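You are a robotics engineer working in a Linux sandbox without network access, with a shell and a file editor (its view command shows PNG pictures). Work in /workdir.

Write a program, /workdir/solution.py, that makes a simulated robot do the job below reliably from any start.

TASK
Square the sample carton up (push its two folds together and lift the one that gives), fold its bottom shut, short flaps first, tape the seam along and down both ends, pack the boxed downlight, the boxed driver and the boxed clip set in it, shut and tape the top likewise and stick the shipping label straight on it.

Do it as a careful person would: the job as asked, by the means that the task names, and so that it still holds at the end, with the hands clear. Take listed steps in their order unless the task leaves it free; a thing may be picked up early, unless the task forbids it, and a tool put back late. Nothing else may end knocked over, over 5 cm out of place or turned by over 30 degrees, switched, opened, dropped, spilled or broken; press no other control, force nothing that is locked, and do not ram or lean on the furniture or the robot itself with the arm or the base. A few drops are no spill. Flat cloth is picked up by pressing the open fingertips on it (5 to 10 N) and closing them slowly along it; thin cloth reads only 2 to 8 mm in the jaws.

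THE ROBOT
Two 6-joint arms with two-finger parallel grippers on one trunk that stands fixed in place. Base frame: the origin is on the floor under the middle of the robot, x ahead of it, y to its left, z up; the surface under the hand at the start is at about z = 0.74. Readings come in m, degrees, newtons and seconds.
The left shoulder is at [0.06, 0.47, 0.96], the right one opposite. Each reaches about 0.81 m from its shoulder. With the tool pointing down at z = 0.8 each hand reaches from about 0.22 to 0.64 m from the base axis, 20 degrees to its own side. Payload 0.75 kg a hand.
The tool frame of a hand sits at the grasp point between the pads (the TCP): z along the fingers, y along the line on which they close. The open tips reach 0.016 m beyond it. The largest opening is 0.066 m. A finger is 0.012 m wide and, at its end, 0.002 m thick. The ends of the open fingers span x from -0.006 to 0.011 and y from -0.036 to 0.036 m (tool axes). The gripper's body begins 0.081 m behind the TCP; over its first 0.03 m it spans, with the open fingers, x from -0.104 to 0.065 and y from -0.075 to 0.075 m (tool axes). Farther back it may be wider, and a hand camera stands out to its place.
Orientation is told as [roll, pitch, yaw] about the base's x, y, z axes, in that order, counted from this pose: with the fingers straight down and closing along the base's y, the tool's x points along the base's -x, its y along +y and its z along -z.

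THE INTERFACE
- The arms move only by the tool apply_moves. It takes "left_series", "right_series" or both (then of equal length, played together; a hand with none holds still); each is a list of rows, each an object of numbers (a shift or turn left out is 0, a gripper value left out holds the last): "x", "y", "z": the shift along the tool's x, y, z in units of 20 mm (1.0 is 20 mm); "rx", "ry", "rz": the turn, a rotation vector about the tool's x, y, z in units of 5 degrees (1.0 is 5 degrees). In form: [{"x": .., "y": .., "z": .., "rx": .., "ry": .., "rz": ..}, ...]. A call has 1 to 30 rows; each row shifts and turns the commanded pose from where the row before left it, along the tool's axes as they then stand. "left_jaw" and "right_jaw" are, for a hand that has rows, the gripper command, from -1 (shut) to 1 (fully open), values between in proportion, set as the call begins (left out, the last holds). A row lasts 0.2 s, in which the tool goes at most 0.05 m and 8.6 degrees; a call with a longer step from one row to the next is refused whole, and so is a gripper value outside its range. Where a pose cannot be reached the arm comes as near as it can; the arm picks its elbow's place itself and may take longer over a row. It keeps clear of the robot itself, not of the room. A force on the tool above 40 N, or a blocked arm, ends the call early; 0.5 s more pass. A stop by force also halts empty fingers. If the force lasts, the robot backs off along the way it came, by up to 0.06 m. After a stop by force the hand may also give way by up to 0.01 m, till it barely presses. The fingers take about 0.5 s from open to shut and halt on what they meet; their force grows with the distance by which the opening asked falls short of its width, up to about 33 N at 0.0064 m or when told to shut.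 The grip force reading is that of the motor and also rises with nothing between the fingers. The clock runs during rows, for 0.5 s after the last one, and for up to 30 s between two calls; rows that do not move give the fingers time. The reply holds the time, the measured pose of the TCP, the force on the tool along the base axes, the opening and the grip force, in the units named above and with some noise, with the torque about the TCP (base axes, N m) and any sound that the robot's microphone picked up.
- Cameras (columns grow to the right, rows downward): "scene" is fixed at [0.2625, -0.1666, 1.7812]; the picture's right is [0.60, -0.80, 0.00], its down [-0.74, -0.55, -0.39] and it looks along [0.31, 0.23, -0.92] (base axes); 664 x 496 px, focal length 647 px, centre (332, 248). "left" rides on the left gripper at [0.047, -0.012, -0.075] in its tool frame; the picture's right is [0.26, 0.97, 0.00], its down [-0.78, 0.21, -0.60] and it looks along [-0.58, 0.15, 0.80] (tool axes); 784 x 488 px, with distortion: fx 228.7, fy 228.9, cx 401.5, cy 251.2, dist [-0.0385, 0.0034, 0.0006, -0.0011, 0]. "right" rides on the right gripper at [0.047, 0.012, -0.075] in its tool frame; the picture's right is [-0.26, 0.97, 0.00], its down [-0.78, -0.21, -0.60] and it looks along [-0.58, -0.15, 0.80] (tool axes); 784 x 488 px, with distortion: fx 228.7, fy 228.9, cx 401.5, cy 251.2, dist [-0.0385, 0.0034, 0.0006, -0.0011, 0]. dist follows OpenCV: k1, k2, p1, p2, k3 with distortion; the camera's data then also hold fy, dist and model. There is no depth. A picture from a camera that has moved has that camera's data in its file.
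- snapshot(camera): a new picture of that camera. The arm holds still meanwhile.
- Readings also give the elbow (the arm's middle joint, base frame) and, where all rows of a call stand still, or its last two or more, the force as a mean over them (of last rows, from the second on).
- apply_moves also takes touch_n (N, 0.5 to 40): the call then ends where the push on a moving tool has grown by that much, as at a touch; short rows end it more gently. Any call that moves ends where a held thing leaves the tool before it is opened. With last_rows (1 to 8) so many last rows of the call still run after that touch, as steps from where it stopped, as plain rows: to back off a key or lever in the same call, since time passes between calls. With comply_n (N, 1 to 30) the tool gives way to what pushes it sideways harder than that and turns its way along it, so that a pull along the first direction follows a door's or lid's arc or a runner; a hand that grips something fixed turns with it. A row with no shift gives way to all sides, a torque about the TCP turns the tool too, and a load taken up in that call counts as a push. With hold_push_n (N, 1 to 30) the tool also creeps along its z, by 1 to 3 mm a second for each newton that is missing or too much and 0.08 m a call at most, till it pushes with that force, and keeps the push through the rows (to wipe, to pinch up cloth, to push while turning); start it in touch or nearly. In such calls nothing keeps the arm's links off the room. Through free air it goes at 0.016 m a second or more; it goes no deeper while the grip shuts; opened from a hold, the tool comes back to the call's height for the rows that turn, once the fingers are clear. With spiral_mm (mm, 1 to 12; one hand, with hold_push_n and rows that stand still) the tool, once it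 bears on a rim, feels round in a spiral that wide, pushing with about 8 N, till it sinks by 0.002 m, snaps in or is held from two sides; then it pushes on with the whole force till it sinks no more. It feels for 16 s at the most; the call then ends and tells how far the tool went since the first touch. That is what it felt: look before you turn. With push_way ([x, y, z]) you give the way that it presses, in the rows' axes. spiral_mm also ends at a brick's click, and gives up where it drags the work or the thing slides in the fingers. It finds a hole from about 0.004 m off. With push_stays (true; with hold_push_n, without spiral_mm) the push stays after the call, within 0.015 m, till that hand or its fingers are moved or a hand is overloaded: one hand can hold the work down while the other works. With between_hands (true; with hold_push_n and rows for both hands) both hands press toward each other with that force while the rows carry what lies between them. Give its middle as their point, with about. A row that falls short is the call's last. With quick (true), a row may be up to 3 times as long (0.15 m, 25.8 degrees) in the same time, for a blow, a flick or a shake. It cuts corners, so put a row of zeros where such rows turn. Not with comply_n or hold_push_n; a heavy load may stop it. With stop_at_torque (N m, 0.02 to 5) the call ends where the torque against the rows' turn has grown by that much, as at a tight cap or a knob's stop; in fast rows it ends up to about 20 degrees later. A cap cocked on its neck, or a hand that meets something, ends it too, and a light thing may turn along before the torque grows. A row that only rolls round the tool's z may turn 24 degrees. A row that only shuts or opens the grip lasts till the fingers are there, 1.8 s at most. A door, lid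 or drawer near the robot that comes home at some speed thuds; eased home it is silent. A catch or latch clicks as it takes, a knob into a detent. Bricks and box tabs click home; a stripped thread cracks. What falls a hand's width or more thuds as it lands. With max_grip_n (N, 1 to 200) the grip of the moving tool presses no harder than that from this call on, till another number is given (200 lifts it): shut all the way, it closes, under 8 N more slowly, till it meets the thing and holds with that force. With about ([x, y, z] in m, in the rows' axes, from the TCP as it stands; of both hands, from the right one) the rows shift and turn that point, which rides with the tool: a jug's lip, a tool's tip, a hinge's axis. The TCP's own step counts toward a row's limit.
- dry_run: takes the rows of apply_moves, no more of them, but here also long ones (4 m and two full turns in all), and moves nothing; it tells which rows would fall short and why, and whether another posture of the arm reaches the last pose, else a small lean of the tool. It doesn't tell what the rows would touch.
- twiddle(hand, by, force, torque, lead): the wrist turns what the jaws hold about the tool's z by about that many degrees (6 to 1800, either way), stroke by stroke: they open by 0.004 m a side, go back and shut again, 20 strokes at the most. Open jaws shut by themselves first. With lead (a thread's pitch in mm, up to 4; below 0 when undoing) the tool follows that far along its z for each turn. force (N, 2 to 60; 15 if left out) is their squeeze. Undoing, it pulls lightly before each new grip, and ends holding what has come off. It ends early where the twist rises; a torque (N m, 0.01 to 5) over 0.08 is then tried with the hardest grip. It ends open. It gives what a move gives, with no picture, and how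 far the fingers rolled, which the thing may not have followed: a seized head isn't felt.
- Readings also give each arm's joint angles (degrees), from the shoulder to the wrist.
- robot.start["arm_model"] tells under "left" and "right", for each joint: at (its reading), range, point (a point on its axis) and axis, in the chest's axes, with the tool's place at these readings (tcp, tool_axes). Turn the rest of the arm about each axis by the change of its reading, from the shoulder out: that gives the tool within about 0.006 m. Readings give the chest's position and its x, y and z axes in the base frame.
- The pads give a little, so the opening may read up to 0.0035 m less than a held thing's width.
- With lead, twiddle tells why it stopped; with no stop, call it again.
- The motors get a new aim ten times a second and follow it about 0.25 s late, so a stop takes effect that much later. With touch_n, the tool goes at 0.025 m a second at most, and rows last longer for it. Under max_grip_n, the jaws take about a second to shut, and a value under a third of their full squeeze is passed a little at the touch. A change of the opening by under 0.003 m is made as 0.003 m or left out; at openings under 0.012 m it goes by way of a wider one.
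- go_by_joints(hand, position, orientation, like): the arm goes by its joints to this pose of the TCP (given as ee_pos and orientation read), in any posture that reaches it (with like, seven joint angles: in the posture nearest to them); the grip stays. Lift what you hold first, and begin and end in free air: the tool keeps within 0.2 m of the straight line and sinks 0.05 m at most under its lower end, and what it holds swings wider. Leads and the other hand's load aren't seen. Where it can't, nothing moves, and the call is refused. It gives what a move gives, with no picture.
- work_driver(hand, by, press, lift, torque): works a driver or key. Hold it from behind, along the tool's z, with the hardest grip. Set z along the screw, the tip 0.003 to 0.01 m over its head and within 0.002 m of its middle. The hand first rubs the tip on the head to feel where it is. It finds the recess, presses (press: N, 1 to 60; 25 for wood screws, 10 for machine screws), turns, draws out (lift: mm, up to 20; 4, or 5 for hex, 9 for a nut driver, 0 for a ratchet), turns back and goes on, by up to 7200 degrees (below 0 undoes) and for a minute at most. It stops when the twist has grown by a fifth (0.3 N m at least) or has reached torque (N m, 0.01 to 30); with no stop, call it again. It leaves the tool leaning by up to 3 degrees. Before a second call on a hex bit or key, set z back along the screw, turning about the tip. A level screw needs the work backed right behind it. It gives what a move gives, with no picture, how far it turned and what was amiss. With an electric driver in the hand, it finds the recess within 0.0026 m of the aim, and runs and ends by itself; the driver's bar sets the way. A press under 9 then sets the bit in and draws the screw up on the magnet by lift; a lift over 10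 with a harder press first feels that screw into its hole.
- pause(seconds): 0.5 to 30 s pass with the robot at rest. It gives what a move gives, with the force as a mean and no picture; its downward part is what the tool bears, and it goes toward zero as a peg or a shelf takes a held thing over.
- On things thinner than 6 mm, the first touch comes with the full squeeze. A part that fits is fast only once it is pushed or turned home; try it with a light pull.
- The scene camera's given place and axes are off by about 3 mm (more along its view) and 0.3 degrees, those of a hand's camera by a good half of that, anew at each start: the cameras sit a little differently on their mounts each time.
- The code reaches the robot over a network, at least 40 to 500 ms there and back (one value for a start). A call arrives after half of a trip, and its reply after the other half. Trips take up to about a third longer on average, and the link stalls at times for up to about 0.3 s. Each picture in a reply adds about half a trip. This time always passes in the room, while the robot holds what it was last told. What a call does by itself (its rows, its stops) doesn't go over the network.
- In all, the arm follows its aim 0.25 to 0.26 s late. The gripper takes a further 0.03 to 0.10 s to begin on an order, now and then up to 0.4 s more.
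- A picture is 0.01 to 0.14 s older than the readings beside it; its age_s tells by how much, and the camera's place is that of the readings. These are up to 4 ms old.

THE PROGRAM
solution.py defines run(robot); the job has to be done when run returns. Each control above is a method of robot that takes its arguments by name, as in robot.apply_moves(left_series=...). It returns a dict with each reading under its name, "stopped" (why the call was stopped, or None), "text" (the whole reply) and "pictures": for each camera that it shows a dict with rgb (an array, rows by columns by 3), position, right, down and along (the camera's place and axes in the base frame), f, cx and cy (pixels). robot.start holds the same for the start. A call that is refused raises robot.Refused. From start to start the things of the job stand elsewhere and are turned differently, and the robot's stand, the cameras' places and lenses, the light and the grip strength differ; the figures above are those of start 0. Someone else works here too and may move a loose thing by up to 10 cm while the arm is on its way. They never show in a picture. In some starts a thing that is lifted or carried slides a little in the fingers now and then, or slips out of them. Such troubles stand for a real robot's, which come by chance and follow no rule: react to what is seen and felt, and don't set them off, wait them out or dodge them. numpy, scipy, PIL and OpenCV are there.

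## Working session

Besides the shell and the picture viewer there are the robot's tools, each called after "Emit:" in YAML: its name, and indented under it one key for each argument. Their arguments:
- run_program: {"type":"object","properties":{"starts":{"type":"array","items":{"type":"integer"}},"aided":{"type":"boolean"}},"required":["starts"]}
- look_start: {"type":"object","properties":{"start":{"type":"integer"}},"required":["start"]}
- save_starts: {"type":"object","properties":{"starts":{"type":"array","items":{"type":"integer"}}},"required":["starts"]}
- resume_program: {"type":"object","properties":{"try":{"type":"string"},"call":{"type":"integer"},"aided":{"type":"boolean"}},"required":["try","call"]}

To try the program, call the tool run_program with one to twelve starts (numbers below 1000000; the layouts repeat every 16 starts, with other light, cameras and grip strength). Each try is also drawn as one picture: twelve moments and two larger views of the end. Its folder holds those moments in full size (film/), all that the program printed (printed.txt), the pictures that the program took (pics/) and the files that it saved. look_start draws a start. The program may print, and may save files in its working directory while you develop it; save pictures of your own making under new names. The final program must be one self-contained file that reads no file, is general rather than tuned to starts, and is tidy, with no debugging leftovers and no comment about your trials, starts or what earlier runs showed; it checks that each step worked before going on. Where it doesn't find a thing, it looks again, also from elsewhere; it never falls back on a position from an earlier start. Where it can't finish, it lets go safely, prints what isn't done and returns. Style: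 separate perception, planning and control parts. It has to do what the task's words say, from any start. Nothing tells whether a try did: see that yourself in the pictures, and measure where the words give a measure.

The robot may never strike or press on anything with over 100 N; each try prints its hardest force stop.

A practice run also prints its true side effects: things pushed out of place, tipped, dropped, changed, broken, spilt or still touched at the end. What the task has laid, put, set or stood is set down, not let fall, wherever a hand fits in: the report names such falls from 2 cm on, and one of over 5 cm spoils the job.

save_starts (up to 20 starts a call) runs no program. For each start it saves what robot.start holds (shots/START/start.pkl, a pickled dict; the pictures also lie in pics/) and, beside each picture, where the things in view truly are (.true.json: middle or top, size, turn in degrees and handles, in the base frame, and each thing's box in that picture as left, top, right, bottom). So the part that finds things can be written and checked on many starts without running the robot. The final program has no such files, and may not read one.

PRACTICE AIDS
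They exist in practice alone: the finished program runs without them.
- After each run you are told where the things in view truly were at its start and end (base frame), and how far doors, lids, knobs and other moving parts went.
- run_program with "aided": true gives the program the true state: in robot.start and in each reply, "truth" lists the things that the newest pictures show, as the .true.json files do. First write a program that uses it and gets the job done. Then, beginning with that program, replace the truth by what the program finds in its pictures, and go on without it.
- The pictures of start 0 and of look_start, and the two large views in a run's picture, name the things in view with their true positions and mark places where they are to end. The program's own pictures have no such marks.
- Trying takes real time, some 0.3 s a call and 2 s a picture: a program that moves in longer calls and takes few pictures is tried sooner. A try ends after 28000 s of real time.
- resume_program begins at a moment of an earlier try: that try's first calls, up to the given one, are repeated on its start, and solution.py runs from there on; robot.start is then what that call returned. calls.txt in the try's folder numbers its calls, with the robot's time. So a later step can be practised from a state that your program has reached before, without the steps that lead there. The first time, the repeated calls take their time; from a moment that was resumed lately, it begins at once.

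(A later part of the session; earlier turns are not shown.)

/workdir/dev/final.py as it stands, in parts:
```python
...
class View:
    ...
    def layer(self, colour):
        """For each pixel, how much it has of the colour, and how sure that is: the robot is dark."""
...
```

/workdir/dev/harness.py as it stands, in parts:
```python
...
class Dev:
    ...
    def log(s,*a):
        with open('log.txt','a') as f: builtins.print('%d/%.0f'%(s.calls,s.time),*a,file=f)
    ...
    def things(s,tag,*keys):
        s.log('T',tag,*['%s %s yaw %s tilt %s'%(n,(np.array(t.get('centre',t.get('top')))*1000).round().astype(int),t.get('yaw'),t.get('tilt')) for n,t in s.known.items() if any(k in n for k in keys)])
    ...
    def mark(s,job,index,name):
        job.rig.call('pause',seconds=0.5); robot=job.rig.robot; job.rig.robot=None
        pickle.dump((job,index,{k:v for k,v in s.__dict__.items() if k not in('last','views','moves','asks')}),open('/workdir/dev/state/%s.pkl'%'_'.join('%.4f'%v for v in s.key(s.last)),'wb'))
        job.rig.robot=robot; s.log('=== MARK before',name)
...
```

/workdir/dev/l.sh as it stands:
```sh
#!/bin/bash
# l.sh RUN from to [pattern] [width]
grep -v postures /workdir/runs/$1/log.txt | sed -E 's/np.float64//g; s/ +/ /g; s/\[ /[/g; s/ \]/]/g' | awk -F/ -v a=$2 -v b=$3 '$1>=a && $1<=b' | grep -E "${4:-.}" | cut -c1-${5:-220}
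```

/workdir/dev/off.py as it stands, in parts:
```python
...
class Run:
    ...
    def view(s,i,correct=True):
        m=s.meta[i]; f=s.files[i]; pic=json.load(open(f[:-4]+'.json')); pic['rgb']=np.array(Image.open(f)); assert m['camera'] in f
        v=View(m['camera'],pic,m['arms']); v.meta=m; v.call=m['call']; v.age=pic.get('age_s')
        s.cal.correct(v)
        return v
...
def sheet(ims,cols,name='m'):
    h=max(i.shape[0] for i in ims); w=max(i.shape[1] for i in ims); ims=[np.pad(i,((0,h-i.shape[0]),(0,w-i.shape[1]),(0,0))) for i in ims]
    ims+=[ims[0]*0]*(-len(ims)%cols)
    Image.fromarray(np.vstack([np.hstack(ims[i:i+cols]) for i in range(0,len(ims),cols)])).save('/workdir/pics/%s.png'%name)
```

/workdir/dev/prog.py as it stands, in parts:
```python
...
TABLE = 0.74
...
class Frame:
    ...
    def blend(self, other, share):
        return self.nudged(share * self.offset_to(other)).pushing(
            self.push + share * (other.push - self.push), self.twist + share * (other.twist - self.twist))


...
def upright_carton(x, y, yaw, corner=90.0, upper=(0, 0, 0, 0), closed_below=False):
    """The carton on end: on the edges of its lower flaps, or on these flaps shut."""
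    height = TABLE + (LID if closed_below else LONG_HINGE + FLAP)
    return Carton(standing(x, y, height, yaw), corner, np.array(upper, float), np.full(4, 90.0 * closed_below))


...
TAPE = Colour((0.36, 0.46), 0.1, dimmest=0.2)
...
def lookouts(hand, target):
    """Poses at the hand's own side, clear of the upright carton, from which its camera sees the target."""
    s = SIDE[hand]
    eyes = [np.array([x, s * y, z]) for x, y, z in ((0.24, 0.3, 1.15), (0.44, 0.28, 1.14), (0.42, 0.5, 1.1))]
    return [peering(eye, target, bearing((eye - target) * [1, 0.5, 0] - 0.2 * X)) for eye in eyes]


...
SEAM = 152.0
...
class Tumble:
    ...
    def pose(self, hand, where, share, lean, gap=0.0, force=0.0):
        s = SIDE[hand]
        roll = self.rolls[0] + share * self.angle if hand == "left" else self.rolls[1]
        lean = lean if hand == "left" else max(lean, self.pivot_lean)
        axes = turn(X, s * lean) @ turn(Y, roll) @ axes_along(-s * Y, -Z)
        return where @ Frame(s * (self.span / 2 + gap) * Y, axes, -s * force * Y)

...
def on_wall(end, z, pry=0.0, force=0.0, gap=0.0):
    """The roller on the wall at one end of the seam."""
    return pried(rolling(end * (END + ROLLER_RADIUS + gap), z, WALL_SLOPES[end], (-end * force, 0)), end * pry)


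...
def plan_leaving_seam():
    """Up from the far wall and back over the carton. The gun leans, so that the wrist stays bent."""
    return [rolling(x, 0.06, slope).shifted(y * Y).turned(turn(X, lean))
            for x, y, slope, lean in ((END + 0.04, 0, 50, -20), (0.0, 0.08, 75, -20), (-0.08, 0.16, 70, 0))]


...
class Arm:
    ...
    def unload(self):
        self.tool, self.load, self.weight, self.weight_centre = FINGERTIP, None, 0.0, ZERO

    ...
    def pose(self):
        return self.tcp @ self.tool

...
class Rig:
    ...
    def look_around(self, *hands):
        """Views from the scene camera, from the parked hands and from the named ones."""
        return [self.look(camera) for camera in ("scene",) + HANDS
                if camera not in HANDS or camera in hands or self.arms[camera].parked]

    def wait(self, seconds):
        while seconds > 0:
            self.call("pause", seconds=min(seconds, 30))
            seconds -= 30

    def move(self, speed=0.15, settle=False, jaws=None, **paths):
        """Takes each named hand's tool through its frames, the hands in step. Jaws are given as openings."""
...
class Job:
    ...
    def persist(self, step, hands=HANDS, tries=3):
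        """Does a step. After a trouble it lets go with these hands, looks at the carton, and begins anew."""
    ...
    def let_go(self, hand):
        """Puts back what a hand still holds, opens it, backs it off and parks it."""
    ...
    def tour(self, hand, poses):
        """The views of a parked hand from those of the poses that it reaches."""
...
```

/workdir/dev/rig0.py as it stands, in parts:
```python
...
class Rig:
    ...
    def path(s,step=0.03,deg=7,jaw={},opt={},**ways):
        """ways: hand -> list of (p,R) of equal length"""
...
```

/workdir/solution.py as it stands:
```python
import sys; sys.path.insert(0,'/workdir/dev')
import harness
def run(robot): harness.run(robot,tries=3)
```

View /workdir/pics/m.png

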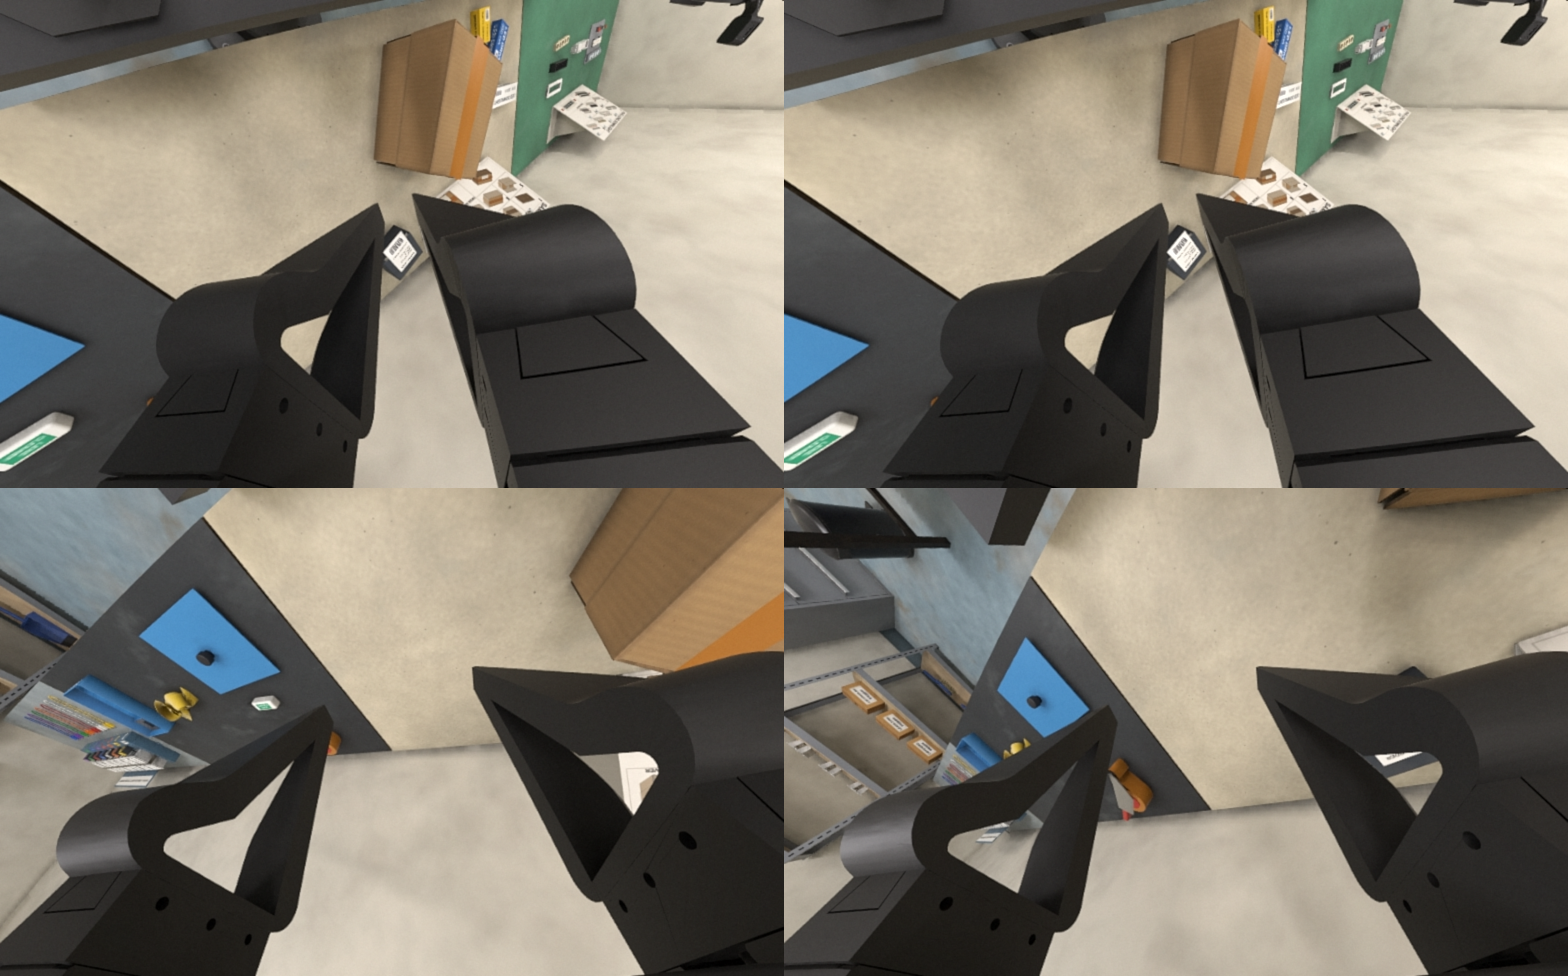

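```bash
cd /workdir; for x in "099_start17 395 404" "099_start7 1328 1337" "095_start7 583 594" "090_start17 803 812" "095_start1 355 365"; do set -- $x; echo "== $x"; dev/l.sh $1 $2 $3 "in hand|G |lay|STOPPED|OPENING|r \[" 200; grep -E "^ *$3\b" runs/$1/calls.txt | cut -c1-200; done; grep -h OPENING runs/099*/log.txt runs/095*/log.txt | head -20
```

```text
== 099_start17 395 404
402/920 in hand [9.5 0.3 0.3 0.6 6. -7.6] 188 252
403/920 G back true [-58 154 52] est [-57 157 53] aim [-56 158 53] turn [-0.1 0.7 0.4] F [2 3 -7] tw 0.16 op 23.3 box [387 -44 876] 152 q [30 -27 127 -85 -31 59]
403/920 lay 9.001319438271366
404/925 STOPPED stopped in row 12 (right hand): the held thing left the tool; the commanded pose is now the measured one
404/925 TROUBLE Trouble a move was stopped: stopped in row 12 (right hand): the held thing left the tool; the commanded pose is now the measured one return_gun:2716 put_gun_back:2736 move:2021 play:20
404/925 r [483 -432 1063] miss [0 0 0 0 0 0] F [-1 2 1] op 0 q [-24 3 120 -93 -78 0] |
404 925.4 s apply_moves
== 099_start7 1328 1337
1335/2559 in hand [5.8 -0.3 5.9 7. 3.4 -0.5] 132 226
1336/2559 G back true [-76 191 64] est [-72 187 63] aim [-71 189 59] turn [0.1 -0.7 0.4] F [1 0 -7] tw 0.18 op 19.6 box [389 -40 792] 150 q [32 -26 140 -54 -28 31]
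1336/2559 lay 10.009664773988334
1337/2564 STOPPED stopped in row 14 (right hand): the held thing left the tool; the commanded pose is now the measured one
1337/2564 TROUBLE Trouble a move was stopped: stopped in row 14 (right hand): the held thing left the tool; the commanded pose is now the measured one return_gun:2716 put_gun_back:2736 move:2021 play:
1337/2564 r [435 -542 1061] miss [0 0 0 0 0 0] F [0 0 1] op 0 q [-45 6 113 -104 -93 10] |
1337 2564.3 s apply_moves
== 095_start7 583 594
585/1179 at gun r [401 -639 748] miss [1 -2 1 0 0 0] F [-3 2 2] op 44 q [-33 33 105 -166 -54 -23] |
590/1188 in hand [0.9 0.8 1.3 -3.9 1.7 -0.3] 108 209
592/1188 in hand [0.5 0.6 1.2 -4. 1.7 -0.3] 108 209
593/1188 G back true [-489 533 -30] est [-491 526 -31] aim [-492 527 -29] turn [0.2 -1. 0.2] F [-5 2 -8] tw 0.23 op 21.7 box [389 -48 876] 153 q [-42 18 117 -63 -80 -8]
593/1188 lay 2.964669021291911
594/1199 STOPPED stopped in row 13 (right hand): the held thing left the tool; the commanded pose is now the measured one
594/1199 TROUBLE Trouble a move was stopped: stopped in row 13 (right hand): the held thing left the tool; the commanded pose is now the measured one return_gun:2632 put_gun_back:2650 move:1970 play:1
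594/1199 r [410 -537 942] miss [0 0 0 0 0 0] F [0 0 0] op 0 q [-44 23 113 -115 -95 -16] |
594 1198.8 s apply_moves
== 090_start17 803 812
810/1794 at gun l [342 -27 852] miss [-10 -7 1 0 1 -1] F [-2 -3 8] op 66 q [66 31 91 -30 33 60] | r [396 -445 747] miss [1 -1 1 0 0 0] F [-6 0 6] op 44 q [-1 26 119 -167 -44 -10] |
812/1801 STOPPED stopped in row 20 (right hand): the held thing left the tool; the commanded pose is now the measured one
812/1801 TROUBLE Trouble a move was stopped: stopped in row 20 (right hand): the held thing left the tool; the commanded pose is now the measured one tape_seam:2613 take_gun:2525 move:1902 play:1920 c
812/1801 l [342 -27 854] miss [-10 -8 3 0 0 -1] F [-2 2 6] op 66 q [66 30 91 -30 33 60] | r [593 -520 778] miss [0 0 0 0 0 0] F [2 -1 0] op 0 q [-21 33 107 -119 -88 -22] |
812 1800.8 s apply_moves
== 095_start1 355 365
359/760 G ready true [-135 -23 -149] est [-141 4 -38] aim [-142 5 -40] turn [-1. 5.8 6.9] F [1 3 -5] tw -0.60 op 20.7 box [384 -40 876] 153 q [23 27 93 -49 -47 60]
364/768 STOPPED stopped in row 4 (right hand): the held thing left the tool; the commanded pose is now the measured one
365/769 l [340 -29 936] miss [-8 -6 1 0 0 -1] F [0 -3 10] op 66 q [67 24 84 -23 46 54] | r [442 -67 942] miss [0 0 0 0 0 0] F [0 -1 -1] op 0 q [26 24 95 -52 -42 82] |
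365 769.4 s apply_moves
345/740    OPENING right tape gun 28.3 -> 20.9
745/1499    OPENING right tape gun 24.8 -> 19.7
775/1540    OPENING right tape gun 27.0 -> 19.7
849/1660    OPENING right tape gun 26.7 -> 21.7
356/834    OPENING right tape gun 28.1 -> 21.7
753/1662    OPENING right tape gun 26.8 -> 21.7
801/1740    OPENING right tape gun 27.4 -> 21.0
413/866    OPENING right tape gun 26.6 -> 21.4
398/912    OPENING right tape gun 26.2 -> 20.8
614/1307    OPENING right tape gun 27.8 -> 22.2
1017/2149    OPENING right tape gun 27.6 -> 21.9
```

```bash
cd /workdir; cat > dev/exp/drops.py <<'EOF'
import sys; sys.path.insert(0,'/workdir/dev')
import harness
from prog import *
def drops(job,dev,mark):
    rig=job.rig; rng=np.random.default_rng(int(abs(rig.calibration.numbers[0])*1e6))
    for k in range(3):
        job.persist(job.take_gun,('right',))
        F=upright_carton(0.385,-0.04,SEAM,90,closed_below=bool(rng.integers(2))).frame
        home=job.right.aim; back=rng.random()<0.6
        far=F@plan_leaving_seam()[2] if back else F@on_wall(FAR_END,0.03,gap=0.04)
        a,b=(far,home) if back else (home,far); u=rng.uniform(0.1,0.8)
        if back: rig.move(right=[far])
        rig.move(right=[a.blend(b,u)])
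        dev.log('DROP',back,'%.2f'%u,job.right.pose.origin*1000)
        call=rig.call
        def loose(name,**kw):
            rig.call=call; del rig.__dict__['call']
            return call(name,max_grip_n=1,right_jaw=-1,**kw)
        rig.call=loose
        try: rig.move(right=[b]*4); rig.wait(2)
        except Trouble as e: pass
        rig.call('apply_moves',right_series=[{}],max_grip_n=200)
        job.right.unload(); job.let_go('right')
        rig.look_around(); job.tour('right',lookouts('right',np.array([0.6,-0.7,TABLE])))
        dev.things('LANDED','gun'); mark('landed')
        job.persist(job.return_gun,('right',),tries=2)
        dev.things('BACK','gun')
def run(robot): harness.run(robot,steps=1,extra=drops)
EOF
cp dev/exp/drops.py solution.py
```

```text
(no output)
```

Emit:
run_program:
  starts: [2,3,5,6,8,9,10,12]
  aided: true

```text
start 2: the program ran to its end; ended at 206 s after 116 calls; force stops 0; side effects: none; picture: runs/100_start2/film.png
truly, at the start (base frame, m): sample carton middle [0.375, -0.019, 0.742], turned -90.0 degrees; boxed downlight middle [0.459, 0.278, 0.761], turned -105.0 degrees; sample carton inside top [0.33, -0.019, 0.828], turned -90.0 degrees; boxed driver middle [0.582, -0.021, 0.756], turned 45.0 degrees; boxed clip set middle [0.221, 0.209, 0.755], turned -92.0 degrees; shipping label middle [0.61, -0.304, 0.815], turned -90.0 degrees; sample carton left wall middle [0.375, 0.016, 0.749], turned to 2.0 degrees (shut 90.0, open 0.0); sample carton left top flap middle [0.465, 0.016, 0.749], turned to 0.0 degrees (shut 90.0, open 0.0); sample carton left bottom flap middle [0.285, 0.016, 0.749], turned to 0.0 degrees (shut 90.0, open 0.0); sample carton front top flap middle [0.469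, -0.019, 0.742], turned to 0.0 degrees (shut 90.0, open 0.0); sample carton front bottom flap middle [0.281, -0.019, 0.742], turned to 0.0 degrees (shut 90.0, open 0.0); sample carton back bottom flap middle [0.281, -0.189, 0.752], turned to 0.0 degrees (shut 90.0, open 0.0); sample carton back wall middle [0.375, -0.189, 0.752], turned to 178.0 degrees (shut 90.0, open 0.0); sample carton back top flap middle [0.469, -0.189, 0.752], turned to 0.0 degrees (shut 90.0, open 0.0); leaflet middle [0.764, 0.056, 0.873], turned -90.0 degrees; red tape gun middle [0.399, -0.457, 0.769], turned 5.0 degrees
truly, at the end (base frame, m): sample carton middle [0.375, -0.019, 0.742], turned -90.0 degrees; boxed downlight middle [0.459, 0.278, 0.761], turned -105.0 degrees; sample carton inside top [0.33, -0.019, 0.828], turned -90.0 degrees; boxed driver middle [0.582, -0.021, 0.756], turned 45.0 degrees; boxed clip set middle [0.221, 0.209, 0.755], turned -92.0 degrees; shipping label middle [0.61, -0.304, 0.815], turned -90.0 degrees
truly, parts that move: sample carton left wall turns from 90 (shut) to 0 (open) degrees: 2 at the start, 2 to 2 on the way, 2 at the end; sample carton left top flap turns from 90 (shut) to 0 (open) degrees: 0 at the start, 0 to 0 on the way, 0 at the end; sample carton left bottom flap turns from 90 (shut) to 0 (open) degrees: 0 at the start, 0 to 0 on the way, 0 at the end; sample carton front top flap turns from 90 (shut) to 0 (open) degrees: 0 at the start, 0 to 0 on the way, 0 at the end; sample carton front bottom flap turns from 90 (shut) to 0 (open) degrees: 0 at the start, 0 to 0 on the way, 0 at the end; sample carton back bottom flap turns from 90 (shut) to 0 (open) degrees: 0 at the start, 0 to 0 on the way, 0 at the end; sample carton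 back wall turns from 90 (shut) to 0 (open) degrees: 178 at the start, 178 to 178 on the way, 178 at the end; sample carton back top flap turns from 90 (shut) to 0 (open) degrees: 0 at the start, 0 to 0 on the way, 0 at the end
Trouble: the tape gun lies so that it cannot be taken
Trouble: the tape gun lies so that it cannot be taken

start 3: the program ran to its end; ended at 372 s after 156 calls; force stops 0; side effects: none; picture: runs/100_start3/film.png
truly, at the start (base frame, m): sample carton middle [0.375, -0.019, 0.742], turned -90.0 degrees; boxed downlight middle [0.511, 0.307, 0.761], turned -18.0 degrees; sample carton inside top [0.33, -0.019, 0.828], turned -90.0 degrees; boxed driver middle [0.406, 0.17, 0.756], turned 120.0 degrees; boxed clip set middle [0.256, 0.273, 0.755], turned -83.0 degrees; shipping label middle [0.61, -0.304, 0.815], turned -90.0 degrees; sample carton back wall middle [0.375, -0.189, 0.752], turned to 178.0 degrees (shut 90.0, open 0.0); sample carton back bottom flap middle [0.281, -0.189, 0.752], turned to 0.0 degrees (shut 90.0, open 0.0); sample carton front bottom flap middle [0.281, -0.019, 0.742], turned to 0.0 degrees (shut 90.0, open 0.0); sample carton left wall middle [0.375, 0.016, 0.749], turned to 2.0 degrees (shut 90.0, open 0.0); sample carton left bottom flap middle [0.285, 0.016, 0.749], turned to 0.0 degrees (shut 90.0, open 0.0); sample carton back top flap middle [0.469, -0.189, 0.752], turned to 0.0 degrees (shut 90.0, open 0.0); sample carton front top flap middle [0.469, -0.019, 0.742], turned to 0.0 degrees (shut 90.0, open 0.0); sample carton left top flap middle [0.465, 0.016, 0.749], turned to 0.0 degrees (shut 90.0, open 0.0); red tape gun middle [0.399, -0.457, 0.769], turned 5.0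 degrees; label feeder middle [0.636, -0.304, 0.777], turned -90.0 degrees
truly, at the end (base frame, m): sample carton middle [0.375, -0.019, 0.742], turned -90.0 degrees; boxed downlight middle [0.511, 0.307, 0.761], turned -18.0 degrees; sample carton inside top [0.33, -0.019, 0.828], turned -90.0 degrees; boxed driver middle [0.406, 0.17, 0.756], turned 120.0 degrees; boxed clip set middle [0.256, 0.273, 0.755], turned -83.0 degrees; shipping label middle [0.61, -0.304, 0.815], turned -90.0 degrees
truly, parts that move: sample carton back wall turns from 90 (shut) to 0 (open) degrees: 178 at the start, 178 to 178 on the way, 178 at the end; sample carton back bottom flap turns from 90 (shut) to 0 (open) degrees: 0 at the start, 0 to 0 on the way, 0 at the end; sample carton front bottom flap turns from 90 (shut) to 0 (open) degrees: 0 at the start, 0 to 0 on the way, 0 at the end; sample carton left wall turns from 90 (shut) to 0 (open) degrees: 2 at the start, 2 to 2 on the way, 2 at the end; sample carton left bottom flap turns from 90 (shut) to 0 (open) degrees: 0 at the start, 0 to 0 on the way, 0 at the end; sample carton back top flap turns from 90 (shut) to 0 (open) degrees: 0 at the start, 0 to 0 on the way, 0 at the end; sample carton front top flap turns from 90 (shut) to 0 (open) degrees: 0 at the start, 0 to 0 on the way, 0 at the end; sample carton left top flap turns from 90 (shut) to 0 (open) degrees: 0 at the start, 0 to 0 on the way, 0 at the end
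Trouble: the tape gun is not to be seen
Trouble: the tape gun is not to be seen

start 5: the program ran to its end; ended at 220 s after 117 calls; force stops 0; side effects: none; picture: runs/100_start5/film.png
truly, at the start (base frame, m): sample carton middle [0.375, 0.131, 0.742], turned -90.0 degrees; boxed downlight middle [0.588, 0.186, 0.761], turned -106.0 degrees; sample carton inside top [0.33, 0.131, 0.828], turned -90.0 degrees; boxed driver middle [0.493, 0.364, 0.756], turned 97.0 degrees; boxed clip set middle [0.281, 0.358, 0.755], turned -4.0 degrees; shipping label middle [0.61, -0.154, 0.815], turned -90.0 degrees; sample carton back wall middle [0.375, -0.039, 0.752], turned to 178.0 degrees (shut 90.0, open 0.0); sample carton back bottom flap middle [0.281, -0.039, 0.752], turned to 0.0 degrees (shut 90.0, open 0.0); sample carton back top flap middle [0.469, -0.039, 0.752], turned to 0.0 degrees (shut 90.0, open 0.0); sample carton front bottom flap middle [0.281, 0.131, 0.742], turned to 0.0 degrees (shut 90.0, open 0.0); sample carton left wall middle [0.375, 0.166, 0.749], turned to 2.0 degrees (shut 90.0, open 0.0); sample carton left bottom flap middle [0.285, 0.166, 0.749], turned to 0.0 degrees (shut 90.0, open 0.0); sample carton front top flap middle [0.469, 0.131, 0.742], turned to 0.0 degrees (shut 90.0, open 0.0); sample carton left top flap middle [0.465, 0.166, 0.749], turned to 0.0 degrees (shut 90.0, open 0.0); red tape gun middle [0.399, -0.307, 0.769], turned 5.0 degrees; label feeder middle [0.636, -0.154, 0.777], turned -90.0 degrees
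truly, at the end (base frame, m): sample carton middle [0.375, 0.131, 0.742], turned -90.0 degrees; boxed downlight middle [0.588, 0.186, 0.761], turned -106.0 degrees; sample carton inside top [0.33, 0.131, 0.828], turned -90.0 degrees; boxed driver middle [0.493, 0.364, 0.756], turned 97.0 degrees; boxed clip set middle [0.281, 0.358, 0.755], turned -4.0 degrees; shipping label middle [0.61, -0.154, 0.815], turned -90.0 degrees
truly, parts that move: sample carton back wall turns from 90 (shut) to 0 (open) degrees: 178 at the start, 178 to 178 on the way, 178 at the end; sample carton back bottom flap turns from 90 (shut) to 0 (open) degrees: 0 at the start, 0 to 0 on the way, 0 at the end; sample carton back top flap turns from 90 (shut) to 0 (open) degrees: 0 at the start, 0 to 0 on the way, 0 at the end; sample carton front bottom flap turns from 90 (shut) to 0 (open) degrees: 0 at the start, 0 to 0 on the way, 0 at the end; sample carton left wall turns from 90 (shut) to 0 (open) degrees: 2 at the start, 2 to 2 on the way, 2 at the end; sample carton left bottom flap turns from 90 (shut) to 0 (open) degrees: 0 at the start, 0 to 0 on the way, 0 at the end; sample carton front top flap turns from 90 (shut) to 0 (open) degrees: 0 at the start, 0 to 0 on the way, 0 at the end; sample carton left top flap turns from 90 (shut) to 0 (open) degrees: 0 at the start, 0 to 0 on the way, 0 at the end
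Trouble: the tape gun lies so that it cannot be taken
Trouble: the tape gun lies so that it cannot be taken

start 6: the program ran to its end; ended at 302 s after 139 calls; force stops 0; side effects: none; picture: runs/100_start6/film.png
truly, at the start (base frame, m): sample carton middle [0.425, -0.069, 0.742], turned -90.0 degrees; boxed downlight middle [0.558, 0.236, 0.761], turned 100.0 degrees; sample carton inside top [0.38, -0.069, 0.828], turned -90.0 degrees; boxed driver middle [0.455, 0.196, 0.756], turned -94.0 degrees; boxed clip set middle [0.348, 0.267, 0.755], turned -172.0 degrees; shipping label middle [0.66, -0.354, 0.815], turned -90.0 degrees; sample carton back bottom flap middle [0.331, -0.239, 0.752], turned to 0.0 degrees (shut 90.0, open 0.0); sample carton front bottom flap middle [0.331, -0.069, 0.742], turned to 0.0 degrees (shut 90.0, open 0.0); sample carton left bottom flap middle [0.335, -0.034, 0.749], turned to 0.0 degrees (shut 90.0, open 0.0); sample carton back wall middle [0.425, -0.239, 0.752], turned to 178.0 degrees (shut 90.0, open 0.0); sample carton left wall middle [0.425, -0.034, 0.749], turned to 2.0 degrees (shut 90.0, open 0.0); sample carton back top flap middle [0.519, -0.239, 0.752], turned to 0.0 degrees (shut 90.0, open 0.0); sample carton front top flap middle [0.519, -0.069, 0.742], turned to 0.0 degrees (shut 90.0, open 0.0); sample carton left top flap middle [0.515, -0.034, 0.749], turned to 0.0 degrees (shut 90.0, open 0.0)
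truly, at the end (base frame, m): sample carton middle [0.425, -0.069, 0.742], turned -90.0 degrees; boxed downlight middle [0.558, 0.236, 0.761], turned 100.0 degrees; sample carton inside top [0.38, -0.069, 0.828], turned -90.0 degrees; boxed driver middle [0.455, 0.196, 0.756], turned -94.0 degrees; boxed clip set middle [0.348, 0.267, 0.755], turned -172.0 degrees; shipping label middle [0.66, -0.354, 0.815], turned -90.0 degrees
truly, parts that move: sample carton back bottom flap turns from 90 (shut) to 0 (open) degrees: 0 at the start, 0 to 0 on the way, 0 at the end; sample carton front bottom flap turns from 90 (shut) to 0 (open) degrees: 0 at the start, 0 to 0 on the way, 0 at the end; sample carton left bottom flap turns from 90 (shut) to 0 (open) degrees: 0 at the start, 0 to 0 on the way, 0 at the end; sample carton back wall turns from 90 (shut) to 0 (open) degrees: 178 at the start, 178 to 178 on the way, 178 at the end; sample carton left wall turns from 90 (shut) to 0 (open) degrees: 2 at the start, 2 to 2 on the way, 2 at the end; sample carton back top flap turns from 90 (shut) to 0 (open) degrees: 0 at the start, 0 to 0 on the way, 0 at the end; sample carton front top flap turns from 90 (shut) to 0 (open) degrees: 0 at the start, 0 to 0 on the way, 0 at the end; sample carton left top flap turns from 90 (shut) to 0 (open) degrees: 0 at the start, 0 to 0 on the way, 0 at the end
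Trouble: the tape gun lies so that it cannot be taken
Trouble: the tape gun lies so that it cannot be taken

start 8: the program ran to its end; ended at 285 s after 140 calls; force stops 0; side effects: none; picture: runs/100_start8/film.png
truly, at the start (base frame, m): sample carton middle [0.391, -0.049, 0.742], turned -79.0 degrees; boxed downlight middle [0.553, 0.284, 0.761], turned 2.0 degrees; sample carton inside top [0.347, -0.058, 0.828], turned -79.0 degrees; boxed driver middle [0.575, 0.043, 0.756], turned -52.0 degrees; boxed clip set middle [0.278, 0.346, 0.755], turned -19.0 degrees; shipping label middle [0.628, -0.265, 0.815], turned -97.0 degrees; sample carton back wall middle [0.423, -0.216, 0.752], turned to 178.0 degrees (shut 90.0, open 0.0); sample carton back bottom flap middle [0.33, -0.234, 0.752], turned to 0.0 degrees (shut 90.0, open 0.0); sample carton back top flap middle [0.515, -0.199, 0.752], turned to 0.0 degrees (shut 90.0, open 0.0); sample carton front bottom flap middle [0.299, -0.067, 0.742], turned to 0.0 degrees (shut 90.0, open 0.0); sample carton left wall middle [0.385, -0.015, 0.749], turned to 2.0 degrees (shut 90.0, open 0.0); sample carton left bottom flap middle [0.296, -0.032, 0.749], turned to 0.0 degrees (shut 90.0, open 0.0); sample carton front top flap middle [0.483, -0.032, 0.742], turned to 0.0 degrees (shut 90.0, open 0.0); sample carton left top flap middle [0.473, 0.002, 0.749], turned to 0.0 degrees (shut 90.0, open 0.0); label feeder middle [0.653, -0.268, 0.777], turned -97.0 degrees; red tape gun middle [0.489, -0.484, 0.769], turned -8.0 degrees
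truly, at the end (base frame, m): sample carton middle [0.391, -0.049, 0.742], turned -79.0 degrees; boxed downlight middle [0.553, 0.284, 0.761], turned 2.0 degrees; sample carton inside top [0.347, -0.058, 0.828], turned -79.0 degrees; boxed driver middle [0.575, 0.043, 0.756], turned -52.0 degrees; boxed clip set middle [0.278, 0.346, 0.755], turned -19.0 degrees; shipping label middle [0.628, -0.265, 0.815], turned -97.0 degrees
truly, parts that move: sample carton back wall turns from 90 (shut) to 0 (open) degrees: 178 at the start, 178 to 178 on the way, 178 at the end; sample carton back bottom flap turns from 90 (shut) to 0 (open) degrees: 0 at the start, 0 to 0 on the way, 0 at the end; sample carton back top flap turns from 90 (shut) to 0 (open) degrees: 0 at the start, 0 to 0 on the way, 0 at the end; sample carton front bottom flap turns from 90 (shut) to 0 (open) degrees: 0 at the start, 0 to 0 on the way, 0 at the end; sample carton left wall turns from 90 (shut) to 0 (open) degrees: 2 at the start, 2 to 2 on the way, 2 at the end; sample carton left bottom flap turns from 90 (shut) to 0 (open) degrees: 0 at the start, 0 to 0 on the way, 0 at the end; sample carton front top flap turns from 90 (shut) to 0 (open) degrees: 0 at the start, 0 to 0 on the way, 0 at the end; sample carton left top flap turns from 90 (shut) to 0 (open) degrees: 0 at the start, 0 to 0 on the way, 0 at the end
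Trouble: the tape gun lies so that it cannot be taken
Trouble: the tape gun lies so that it cannot be taken

start 9: the program ran to its end; ended at 177 s after 115 calls; force stops 0; side effects: none; picture: runs/100_start9/film.png
truly, at the start (base frame, m): sample carton middle [0.375, -0.019, 0.742], turned -90.0 degrees; boxed downlight middle [0.545, 0.195, 0.761], turned -158.0 degrees; sample carton inside top [0.33, -0.019, 0.828], turned -90.0 degrees; boxed driver middle [0.396, 0.333, 0.756], turned -171.0 degrees; boxed clip set middle [0.391, 0.218, 0.755], turned 64.0 degrees; shipping label middle [0.61, -0.304, 0.815], turned -90.0 degrees; sample carton back wall middle [0.375, -0.189, 0.752], turned to 178.0 degrees (shut 90.0, open 0.0); sample carton back bottom flap middle [0.281, -0.189, 0.752], turned to 0.0 degrees (shut 90.0, open 0.0); sample carton front bottom flap middle [0.281, -0.019, 0.742], turned to 0.0 degrees (shut 90.0, open 0.0); sample carton left wall middle [0.375, 0.016, 0.749], turned to 2.0 degrees (shut 90.0, open 0.0); sample carton left bottom flap middle [0.285, 0.016, 0.749], turned to 0.0 degrees (shut 90.0, open 0.0); sample carton back top flap middle [0.469, -0.189, 0.752], turned to 0.0 degrees (shut 90.0, open 0.0); sample carton front top flap middle [0.469, -0.019, 0.742], turned to 0.0 degrees (shut 90.0, open 0.0); sample carton left top flap middle [0.465, 0.016, 0.749], turned to 0.0 degrees (shut 90.0, open 0.0); leaflet middle [0.764, 0.056, 0.873], turned -90.0 degrees; label feeder middle [0.636, -0.304, 0.777], turned -90.0 degrees
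truly, at the end (base frame, m): sample carton middle [0.375, -0.019, 0.742], turned -90.0 degrees; boxed downlight middle [0.545, 0.195, 0.761], turned -158.0 degrees; sample carton inside top [0.33, -0.019, 0.828], turned -90.0 degrees; boxed driver middle [0.396, 0.333, 0.756], turned -171.0 degrees; boxed clip set middle [0.391, 0.218, 0.755], turned 64.0 degrees; shipping label middle [0.61, -0.304, 0.815], turned -90.0 degrees
truly, parts that move: sample carton back wall turns from 90 (shut) to 0 (open) degrees: 178 at the start, 178 to 178 on the way, 178 at the end; sample carton back bottom flap turns from 90 (shut) to 0 (open) degrees: 0 at the start, 0 to 0 on the way, 0 at the end; sample carton front bottom flap turns from 90 (shut) to 0 (open) degrees: 0 at the start, 0 to 0 on the way, 0 at the end; sample carton left wall turns from 90 (shut) to 0 (open) degrees: 2 at the start, 2 to 2 on the way, 2 at the end; sample carton left bottom flap turns from 90 (shut) to 0 (open) degrees: 0 at the start, 0 to 0 on the way, 0 at the end; sample carton back top flap turns from 90 (shut) to 0 (open) degrees: 0 at the start, 0 to 0 on the way, 0 at the end; sample carton front top flap turns from 90 (shut) to 0 (open) degrees: 0 at the start, 0 to 0 on the way, 0 at the end; sample carton left top flap turns from 90 (shut) to 0 (open) degrees: 0 at the start, 0 to 0 on the way, 0 at the end
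Trouble: the tape gun lies so that it cannot be taken
Trouble: the tape gun lies so that it cannot be taken

start 10: the program ran to its end; ended at 395 s after 165 calls; force stops 0; side effects: none; picture: runs/100_start10/film.png
truly, at the start (base frame, m): sample carton middle [0.474, -0.017, 0.742], turned -97.0 degrees; boxed downlight middle [0.457, 0.318, 0.761], turned -152.0 degrees; sample carton inside top [0.43, -0.012, 0.828], turned -97.0 degrees; boxed driver middle [0.287, 0.178, 0.756], turned -74.0 degrees; boxed clip set middle [0.296, 0.343, 0.755], turned 62.0 degrees; shipping label middle [0.635, -0.247, 0.815], turned -100.0 degrees; sample carton back bottom flap middle [0.361, -0.175, 0.752], turned to 0.0 degrees (shut 90.0, open 0.0); sample carton back wall middle [0.454, -0.186, 0.752], turned to 178.0 degrees (shut 90.0, open 0.0); sample carton front bottom flap middle [0.381, -0.006, 0.742], turned to 0.0 degrees (shut 90.0, open 0.0); sample carton left bottom flap middle [0.389, 0.028, 0.749], turned to 0.0 degrees (shut 90.0, open 0.0); sample carton left wall middle [0.478, 0.018, 0.749], turned to 2.0 degrees (shut 90.0, open 0.0); sample carton back top flap middle [0.547, -0.197, 0.752], turned to 0.0 degrees (shut 90.0, open 0.0); sample carton front top flap middle [0.567, -0.028, 0.742], turned to 0.0 degrees (shut 90.0, open 0.0); sample carton left top flap middle [0.567, 0.007, 0.749], turned to 0.0 degrees (shut 90.0, open 0.0); label feeder middle [0.661, -0.252, 0.777], turned -100.0 degrees
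truly, at the end (base frame, m): sample carton middle [0.474, -0.017, 0.742], turned -97.0 degrees; boxed downlight middle [0.457, 0.318, 0.761], turned -152.0 degrees; sample carton inside top [0.43, -0.012, 0.828], turned -97.0 degrees; boxed driver middle [0.287, 0.178, 0.756], turned -74.0 degrees; boxed clip set middle [0.296, 0.343, 0.755], turned 62.0 degrees; shipping label middle [0.635, -0.247, 0.815], turned -100.0 degrees
truly, parts that move: sample carton back bottom flap turns from 90 (shut) to 0 (open) degrees: 0 at the start, 0 to 0 on the way, 0 at the end; sample carton back wall turns from 90 (shut) to 0 (open) degrees: 178 at the start, 178 to 178 on the way, 178 at the end; sample carton front bottom flap turns from 90 (shut) to 0 (open) degrees: 0 at the start, 0 to 0 on the way, 0 at the end; sample carton left bottom flap turns from 90 (shut) to 0 (open) degrees: 0 at the start, 0 to 0 on the way, 0 at the end; sample carton left wall turns from 90 (shut) to 0 (open) degrees: 2 at the start, 2 to 2 on the way, 2 at the end; sample carton back top flap turns from 90 (shut) to 0 (open) degrees: 0 at the start, 0 to 0 on the way, 0 at the end; sample carton front top flap turns from 90 (shut) to 0 (open) degrees: 0 at the start, 0 to 0 on the way, 0 at the end; sample carton left top flap turns from 90 (shut) to 0 (open) degrees: 0 at the start, 0 to 0 on the way, 0 at the end
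Trouble: the tape gun is not to be seen
Trouble: the tape gun is not to be seen

start 12: the program ran to its end; ended at 388 s after 164 calls; force stops 0; side effects: none; picture: runs/100_start12/film.png
truly, at the start (base frame, m): sample carton middle [0.427, -0.102, 0.742], turned -88.0 degrees; boxed downlight middle [0.651, 0.137, 0.761], turned 67.0 degrees; sample carton inside top [0.382, -0.104, 0.828], turned -88.0 degrees; boxed driver middle [0.413, 0.124, 0.756], turned 97.0 degrees; boxed clip set middle [0.547, 0.334, 0.755], turned 90.0 degrees; shipping label middle [0.713, -0.28, 0.815], turned -70.0 degrees; sample carton left bottom flap middle [0.336, -0.07, 0.749], turned to 0.0 degrees (shut 90.0, open 0.0); sample carton front bottom flap middle [0.333, -0.106, 0.742], turned to 0.0 degrees (shut 90.0, open 0.0); sample carton left wall middle [0.425, -0.067, 0.749], turned to 2.0 degrees (shut 90.0, open 0.0); sample carton back bottom flap middle [0.339, -0.275, 0.752], turned to 0.0 degrees (shut 90.0, open 0.0); sample carton back wall middle [0.433, -0.272, 0.752], turned to 178.0 degrees (shut 90.0, open 0.0); sample carton left top flap middle [0.515, -0.064, 0.749], turned to 0.0 degrees (shut 90.0, open 0.0); sample carton front top flap middle [0.521, -0.099, 0.742], turned to 0.0 degrees (shut 90.0, open 0.0); sample carton back top flap middle [0.527, -0.269, 0.752], turned to 0.0 degrees (shut 90.0, open 0.0)
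truly, at the end (base frame, m): sample carton middle [0.427, -0.102, 0.742], turned -88.0 degrees; boxed downlight middle [0.651, 0.137, 0.761], turned 67.0 degrees; sample carton inside top [0.382, -0.104, 0.828], turned -88.0 degrees; boxed driver middle [0.413, 0.124, 0.756], turned 97.0 degrees; boxed clip set middle [0.547, 0.334, 0.755], turned 90.0 degrees; shipping label middle [0.713, -0.28, 0.815], turned -70.0 degrees; sample carton back bottom flap middle [0.339, -0.275, 0.752], turned to 0.0 degrees (shut 90.0, open 0.0)
truly, parts that move: sample carton left bottom flap turns from 90 (shut) to 0 (open) degrees: 0 at the start, 0 to 0 on the way, 0 at the end; sample carton front bottom flap turns from 90 (shut) to 0 (open) degrees: 0 at the start, 0 to 0 on the way, 0 at the end; sample carton left wall turns from 90 (shut) to 0 (open) degrees: 2 at the start, 2 to 2 on the way, 2 at the end; sample carton back bottom flap turns from 90 (shut) to 0 (open) degrees: 0 at the start, 0 to 0 on the way, 0 at the end; sample carton back wall turns from 90 (shut) to 0 (open) degrees: 178 at the start, 178 to 178 on the way, 178 at the end; sample carton left top flap turns from 90 (shut) to 0 (open) degrees: 0 at the start, 0 to 0 on the way, 0 at the end; sample carton front top flap turns from 90 (shut) to 0 (open) degrees: 0 at the start, 0 to 0 on the way, 0 at the end; sample carton back top flap turns from 90 (shut) to 0 (open) degrees: 0 at the start, 0 to 0 on the way, 0 at the end
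Trouble: the tape gun is not to be seen
Trouble: the tape gun is not to be seen
```

```bash
cd /workdir; for d in runs/100_*; do echo "== $d"; grep -E "DROP|LANDED|BACK|T est.*gun|TROUBLE|EXC" $d/log.txt | tail -n +2 | cut -c1-130 | uniq -f1; done; ./py - <<'EOF'
from off import *
import re
ims=[]
for d in sorted(glob.glob('/workdir/runs/100_*')):
    r=Run(d); c=[int(l.split('/')[0]) for l in open(d+'/log.txt') if 'LANDED' in l][-1]
    vs=[r.view(i) for i,m in enumerate(r.meta) if c-20<m['call']<=c and m['camera']!='left']
    def red(v): return (v.layer(TAPE)[0]*v.clear>0.7)
    v=max(vs,key=lambda v:red(v).sum()*(1 if v.camera=='right' else .3)); m=cv2.blur(red(v).astype('f4'),(41,41)); y,x=np.unravel_index(m.argmax(),m.shape)
    im=np.pad(v.rgb,((80,80),(100,100),(0,0)))[y:y+160,x:x+200]; im=cv2.resize(im,None,fx=1.6,fy=1.6); cv2.putText(im,d[-7:],(5,20),0,0.6,(0,255,0),2); ims.append(im)
sheet(ims,4)
EOF
```

```text
== runs/100_start10
75/124 T est [ 516. -480.  769.] 31 red tape gun [ 516 -476  769] yaw 30.0 tilt 0
88/156 DROP True 0.40 [ 496.7 -315.   956.1]
110/191 T LANDED red tape gun [ 781 -648  789] yaw 134.0 tilt 90
136/281 TROUBLE Trouble the tape gun is not to be seen return_gun:2766 slide_gun:2720 see_gun:2318 search:2282
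165/395 EXC prog.Trouble: the tape gun is not to be seen
== runs/100_start12
75/118 T est [ 541. -464.  769.] -9 red tape gun [ 540 -461  769] yaw -9.0 tilt 0
87/145 DROP True 0.63 [ 562.4 -437.6  936.4]
109/178 T LANDED red tape gun [ 694 -704  767] yaw 119.0 tilt 176
135/268 TROUBLE Trouble the tape gun is not to be seen return_gun:2766 slide_gun:2720 see_gun:2318 search:2282
164/388 EXC prog.Trouble: the tape gun is not to be seen
== runs/100_start2
75/118 T est [ 404. -454.  769.] 5 red tape gun [ 399 -457  769] yaw 5.0 tilt 0
84/139 DROP True 0.43 [ 455.2 -340.   951.6]
106/173 T LANDED red tape gun [ 705 -605  769] yaw 70.0 tilt 0
110/174 T est [ 733. -589.  769.] 141 red tape gun [ 705 -605  769] yaw 70.0 tilt 0
110/174 TROUBLE OutOfReach the tape gun lies so that it cannot be taken return_gun:2766 slide_gun:2726
116/174 T est [ 733. -590.  769.] 141 red tape gun [ 705 -605  769] yaw 70.0 tilt 0
116/174 TROUBLE OutOfReach the tape gun lies so that it cannot be taken return_gun:2766 slide_gun:2726
116/174 EXC prog.OutOfReach: the tape gun lies so that it cannot be taken
== runs/100_start3
75/118 T est [ 402. -454.  769.] 5 red tape gun [ 399 -457  769] yaw 5.0 tilt 0
85/141 DROP True 0.42 [ 451.1 -338.3  955.7]
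107/175 T LANDED red tape gun [ 471 -711  767] yaw 102.0 tilt 176
130/259 TROUBLE Trouble the tape gun is not to be seen return_gun:2766 slide_gun:2720 see_gun:2318 search:2282
156/372 EXC prog.Trouble: the tape gun is not to be seen
== runs/100_start5
75/138 T est [ 400. -308.  769.] 5 red tape gun [ 399 -307  769] yaw 5.0 tilt 0
85/164 DROP True 0.58 [ 478.8 -297.9  940.9]
107/203 T LANDED red tape gun [ 726 -328  769] yaw 157.0 tilt 0
111/204 T est [ 729. -328.  769.] 157 red tape gun [ 726 -328  769] yaw 157.0 tilt 0
111/204 TROUBLE OutOfReach the tape gun lies so that it cannot be taken return_gun:2766 slide_gun:2726
117/204 T est [ 729. -328.  769.] 157 red tape gun [ 726 -328  769] yaw 157.0 tilt 0
117/204 TROUBLE OutOfReach the tape gun lies so that it cannot be taken return_gun:2766 slide_gun:2726
117/204 EXC prog.OutOfReach: the tape gun lies so that it cannot be taken
== runs/100_start6
75/130 T est [ 446. -507.  769.] 5 red tape gun [ 449 -507  769] yaw 5.0 tilt 0
87/157 DROP True 0.14 [ 413.9 -267.   908.8]
109/196 T LANDED red tape gun [ 715 -637  769] yaw 128.0 tilt 0
121/242 T est [ 714. -636.  769.] 128 red tape gun [ 715 -637  769] yaw 128.0 tilt 0
121/242 TROUBLE OutOfReach the tape gun lies so that it cannot be taken return_gun:2766 slide_gun:2726
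139/302 T est [ 714. -636.  769.] 129 red tape gun [ 715 -637  769] yaw 128.0 tilt 0
139/302 TROUBLE OutOfReach the tape gun lies so that it cannot be taken return_gun:2766 slide_gun:2726
139/302 EXC prog.OutOfReach: the tape gun lies so that it cannot be taken
== runs/100_start8
75/118 T est [ 488. -484.  769.] -8 red tape gun [ 489 -484  769] yaw -8.0 tilt 0
85/142 DROP True 0.45 [ 490.7 -373.5  951.3]
107/178 T LANDED red tape gun [ 739 -622  769] yaw 149.0 tilt 0
122/225 T est [ 742. -622.  769.] 149 red tape gun [ 739 -622  769] yaw 149.0 tilt 0
122/225 TROUBLE OutOfReach the tape gun lies so that it cannot be taken return_gun:2766 slide_gun:2726
140/285 T est [ 742. -620.  769.] 149 red tape gun [ 739 -622  769] yaw 149.0 tilt 0
140/285 TROUBLE OutOfReach the tape gun lies so that it cannot be taken return_gun:2766 slide_gun:2726
140/285 EXC prog.OutOfReach: the tape gun lies so that it cannot be taken
== runs/100_start9
75/116 T est [ 400. -459.  769.] 5 red tape gun [ 399 -457  769] yaw 5.0 tilt 0
84/136 DROP False 0.80 [ 541.6 -201.9  952.4]
105/166 T LANDED red tape gun [ 638 -133  769] yaw 142.0 tilt 0
109/168 T est [ 641. -135.  769.] 142 red tape gun [ 638 -133  769] yaw 142.0 tilt 0
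109/168 TROUBLE OutOfReach the tape gun lies so that it cannot be taken return_gun:2766 slide_gun:2726
115/168 T est [ 641. -135.  769.] 142 red tape gun [ 638 -133  769] yaw 142.0 tilt 0
115/168 TROUBLE OutOfReach the tape gun lies so that it cannot be taken return_gun:2766 slide_gun:2726
115/168 EXC prog.OutOfReach: the tape gun lies so that it cannot be taken
```

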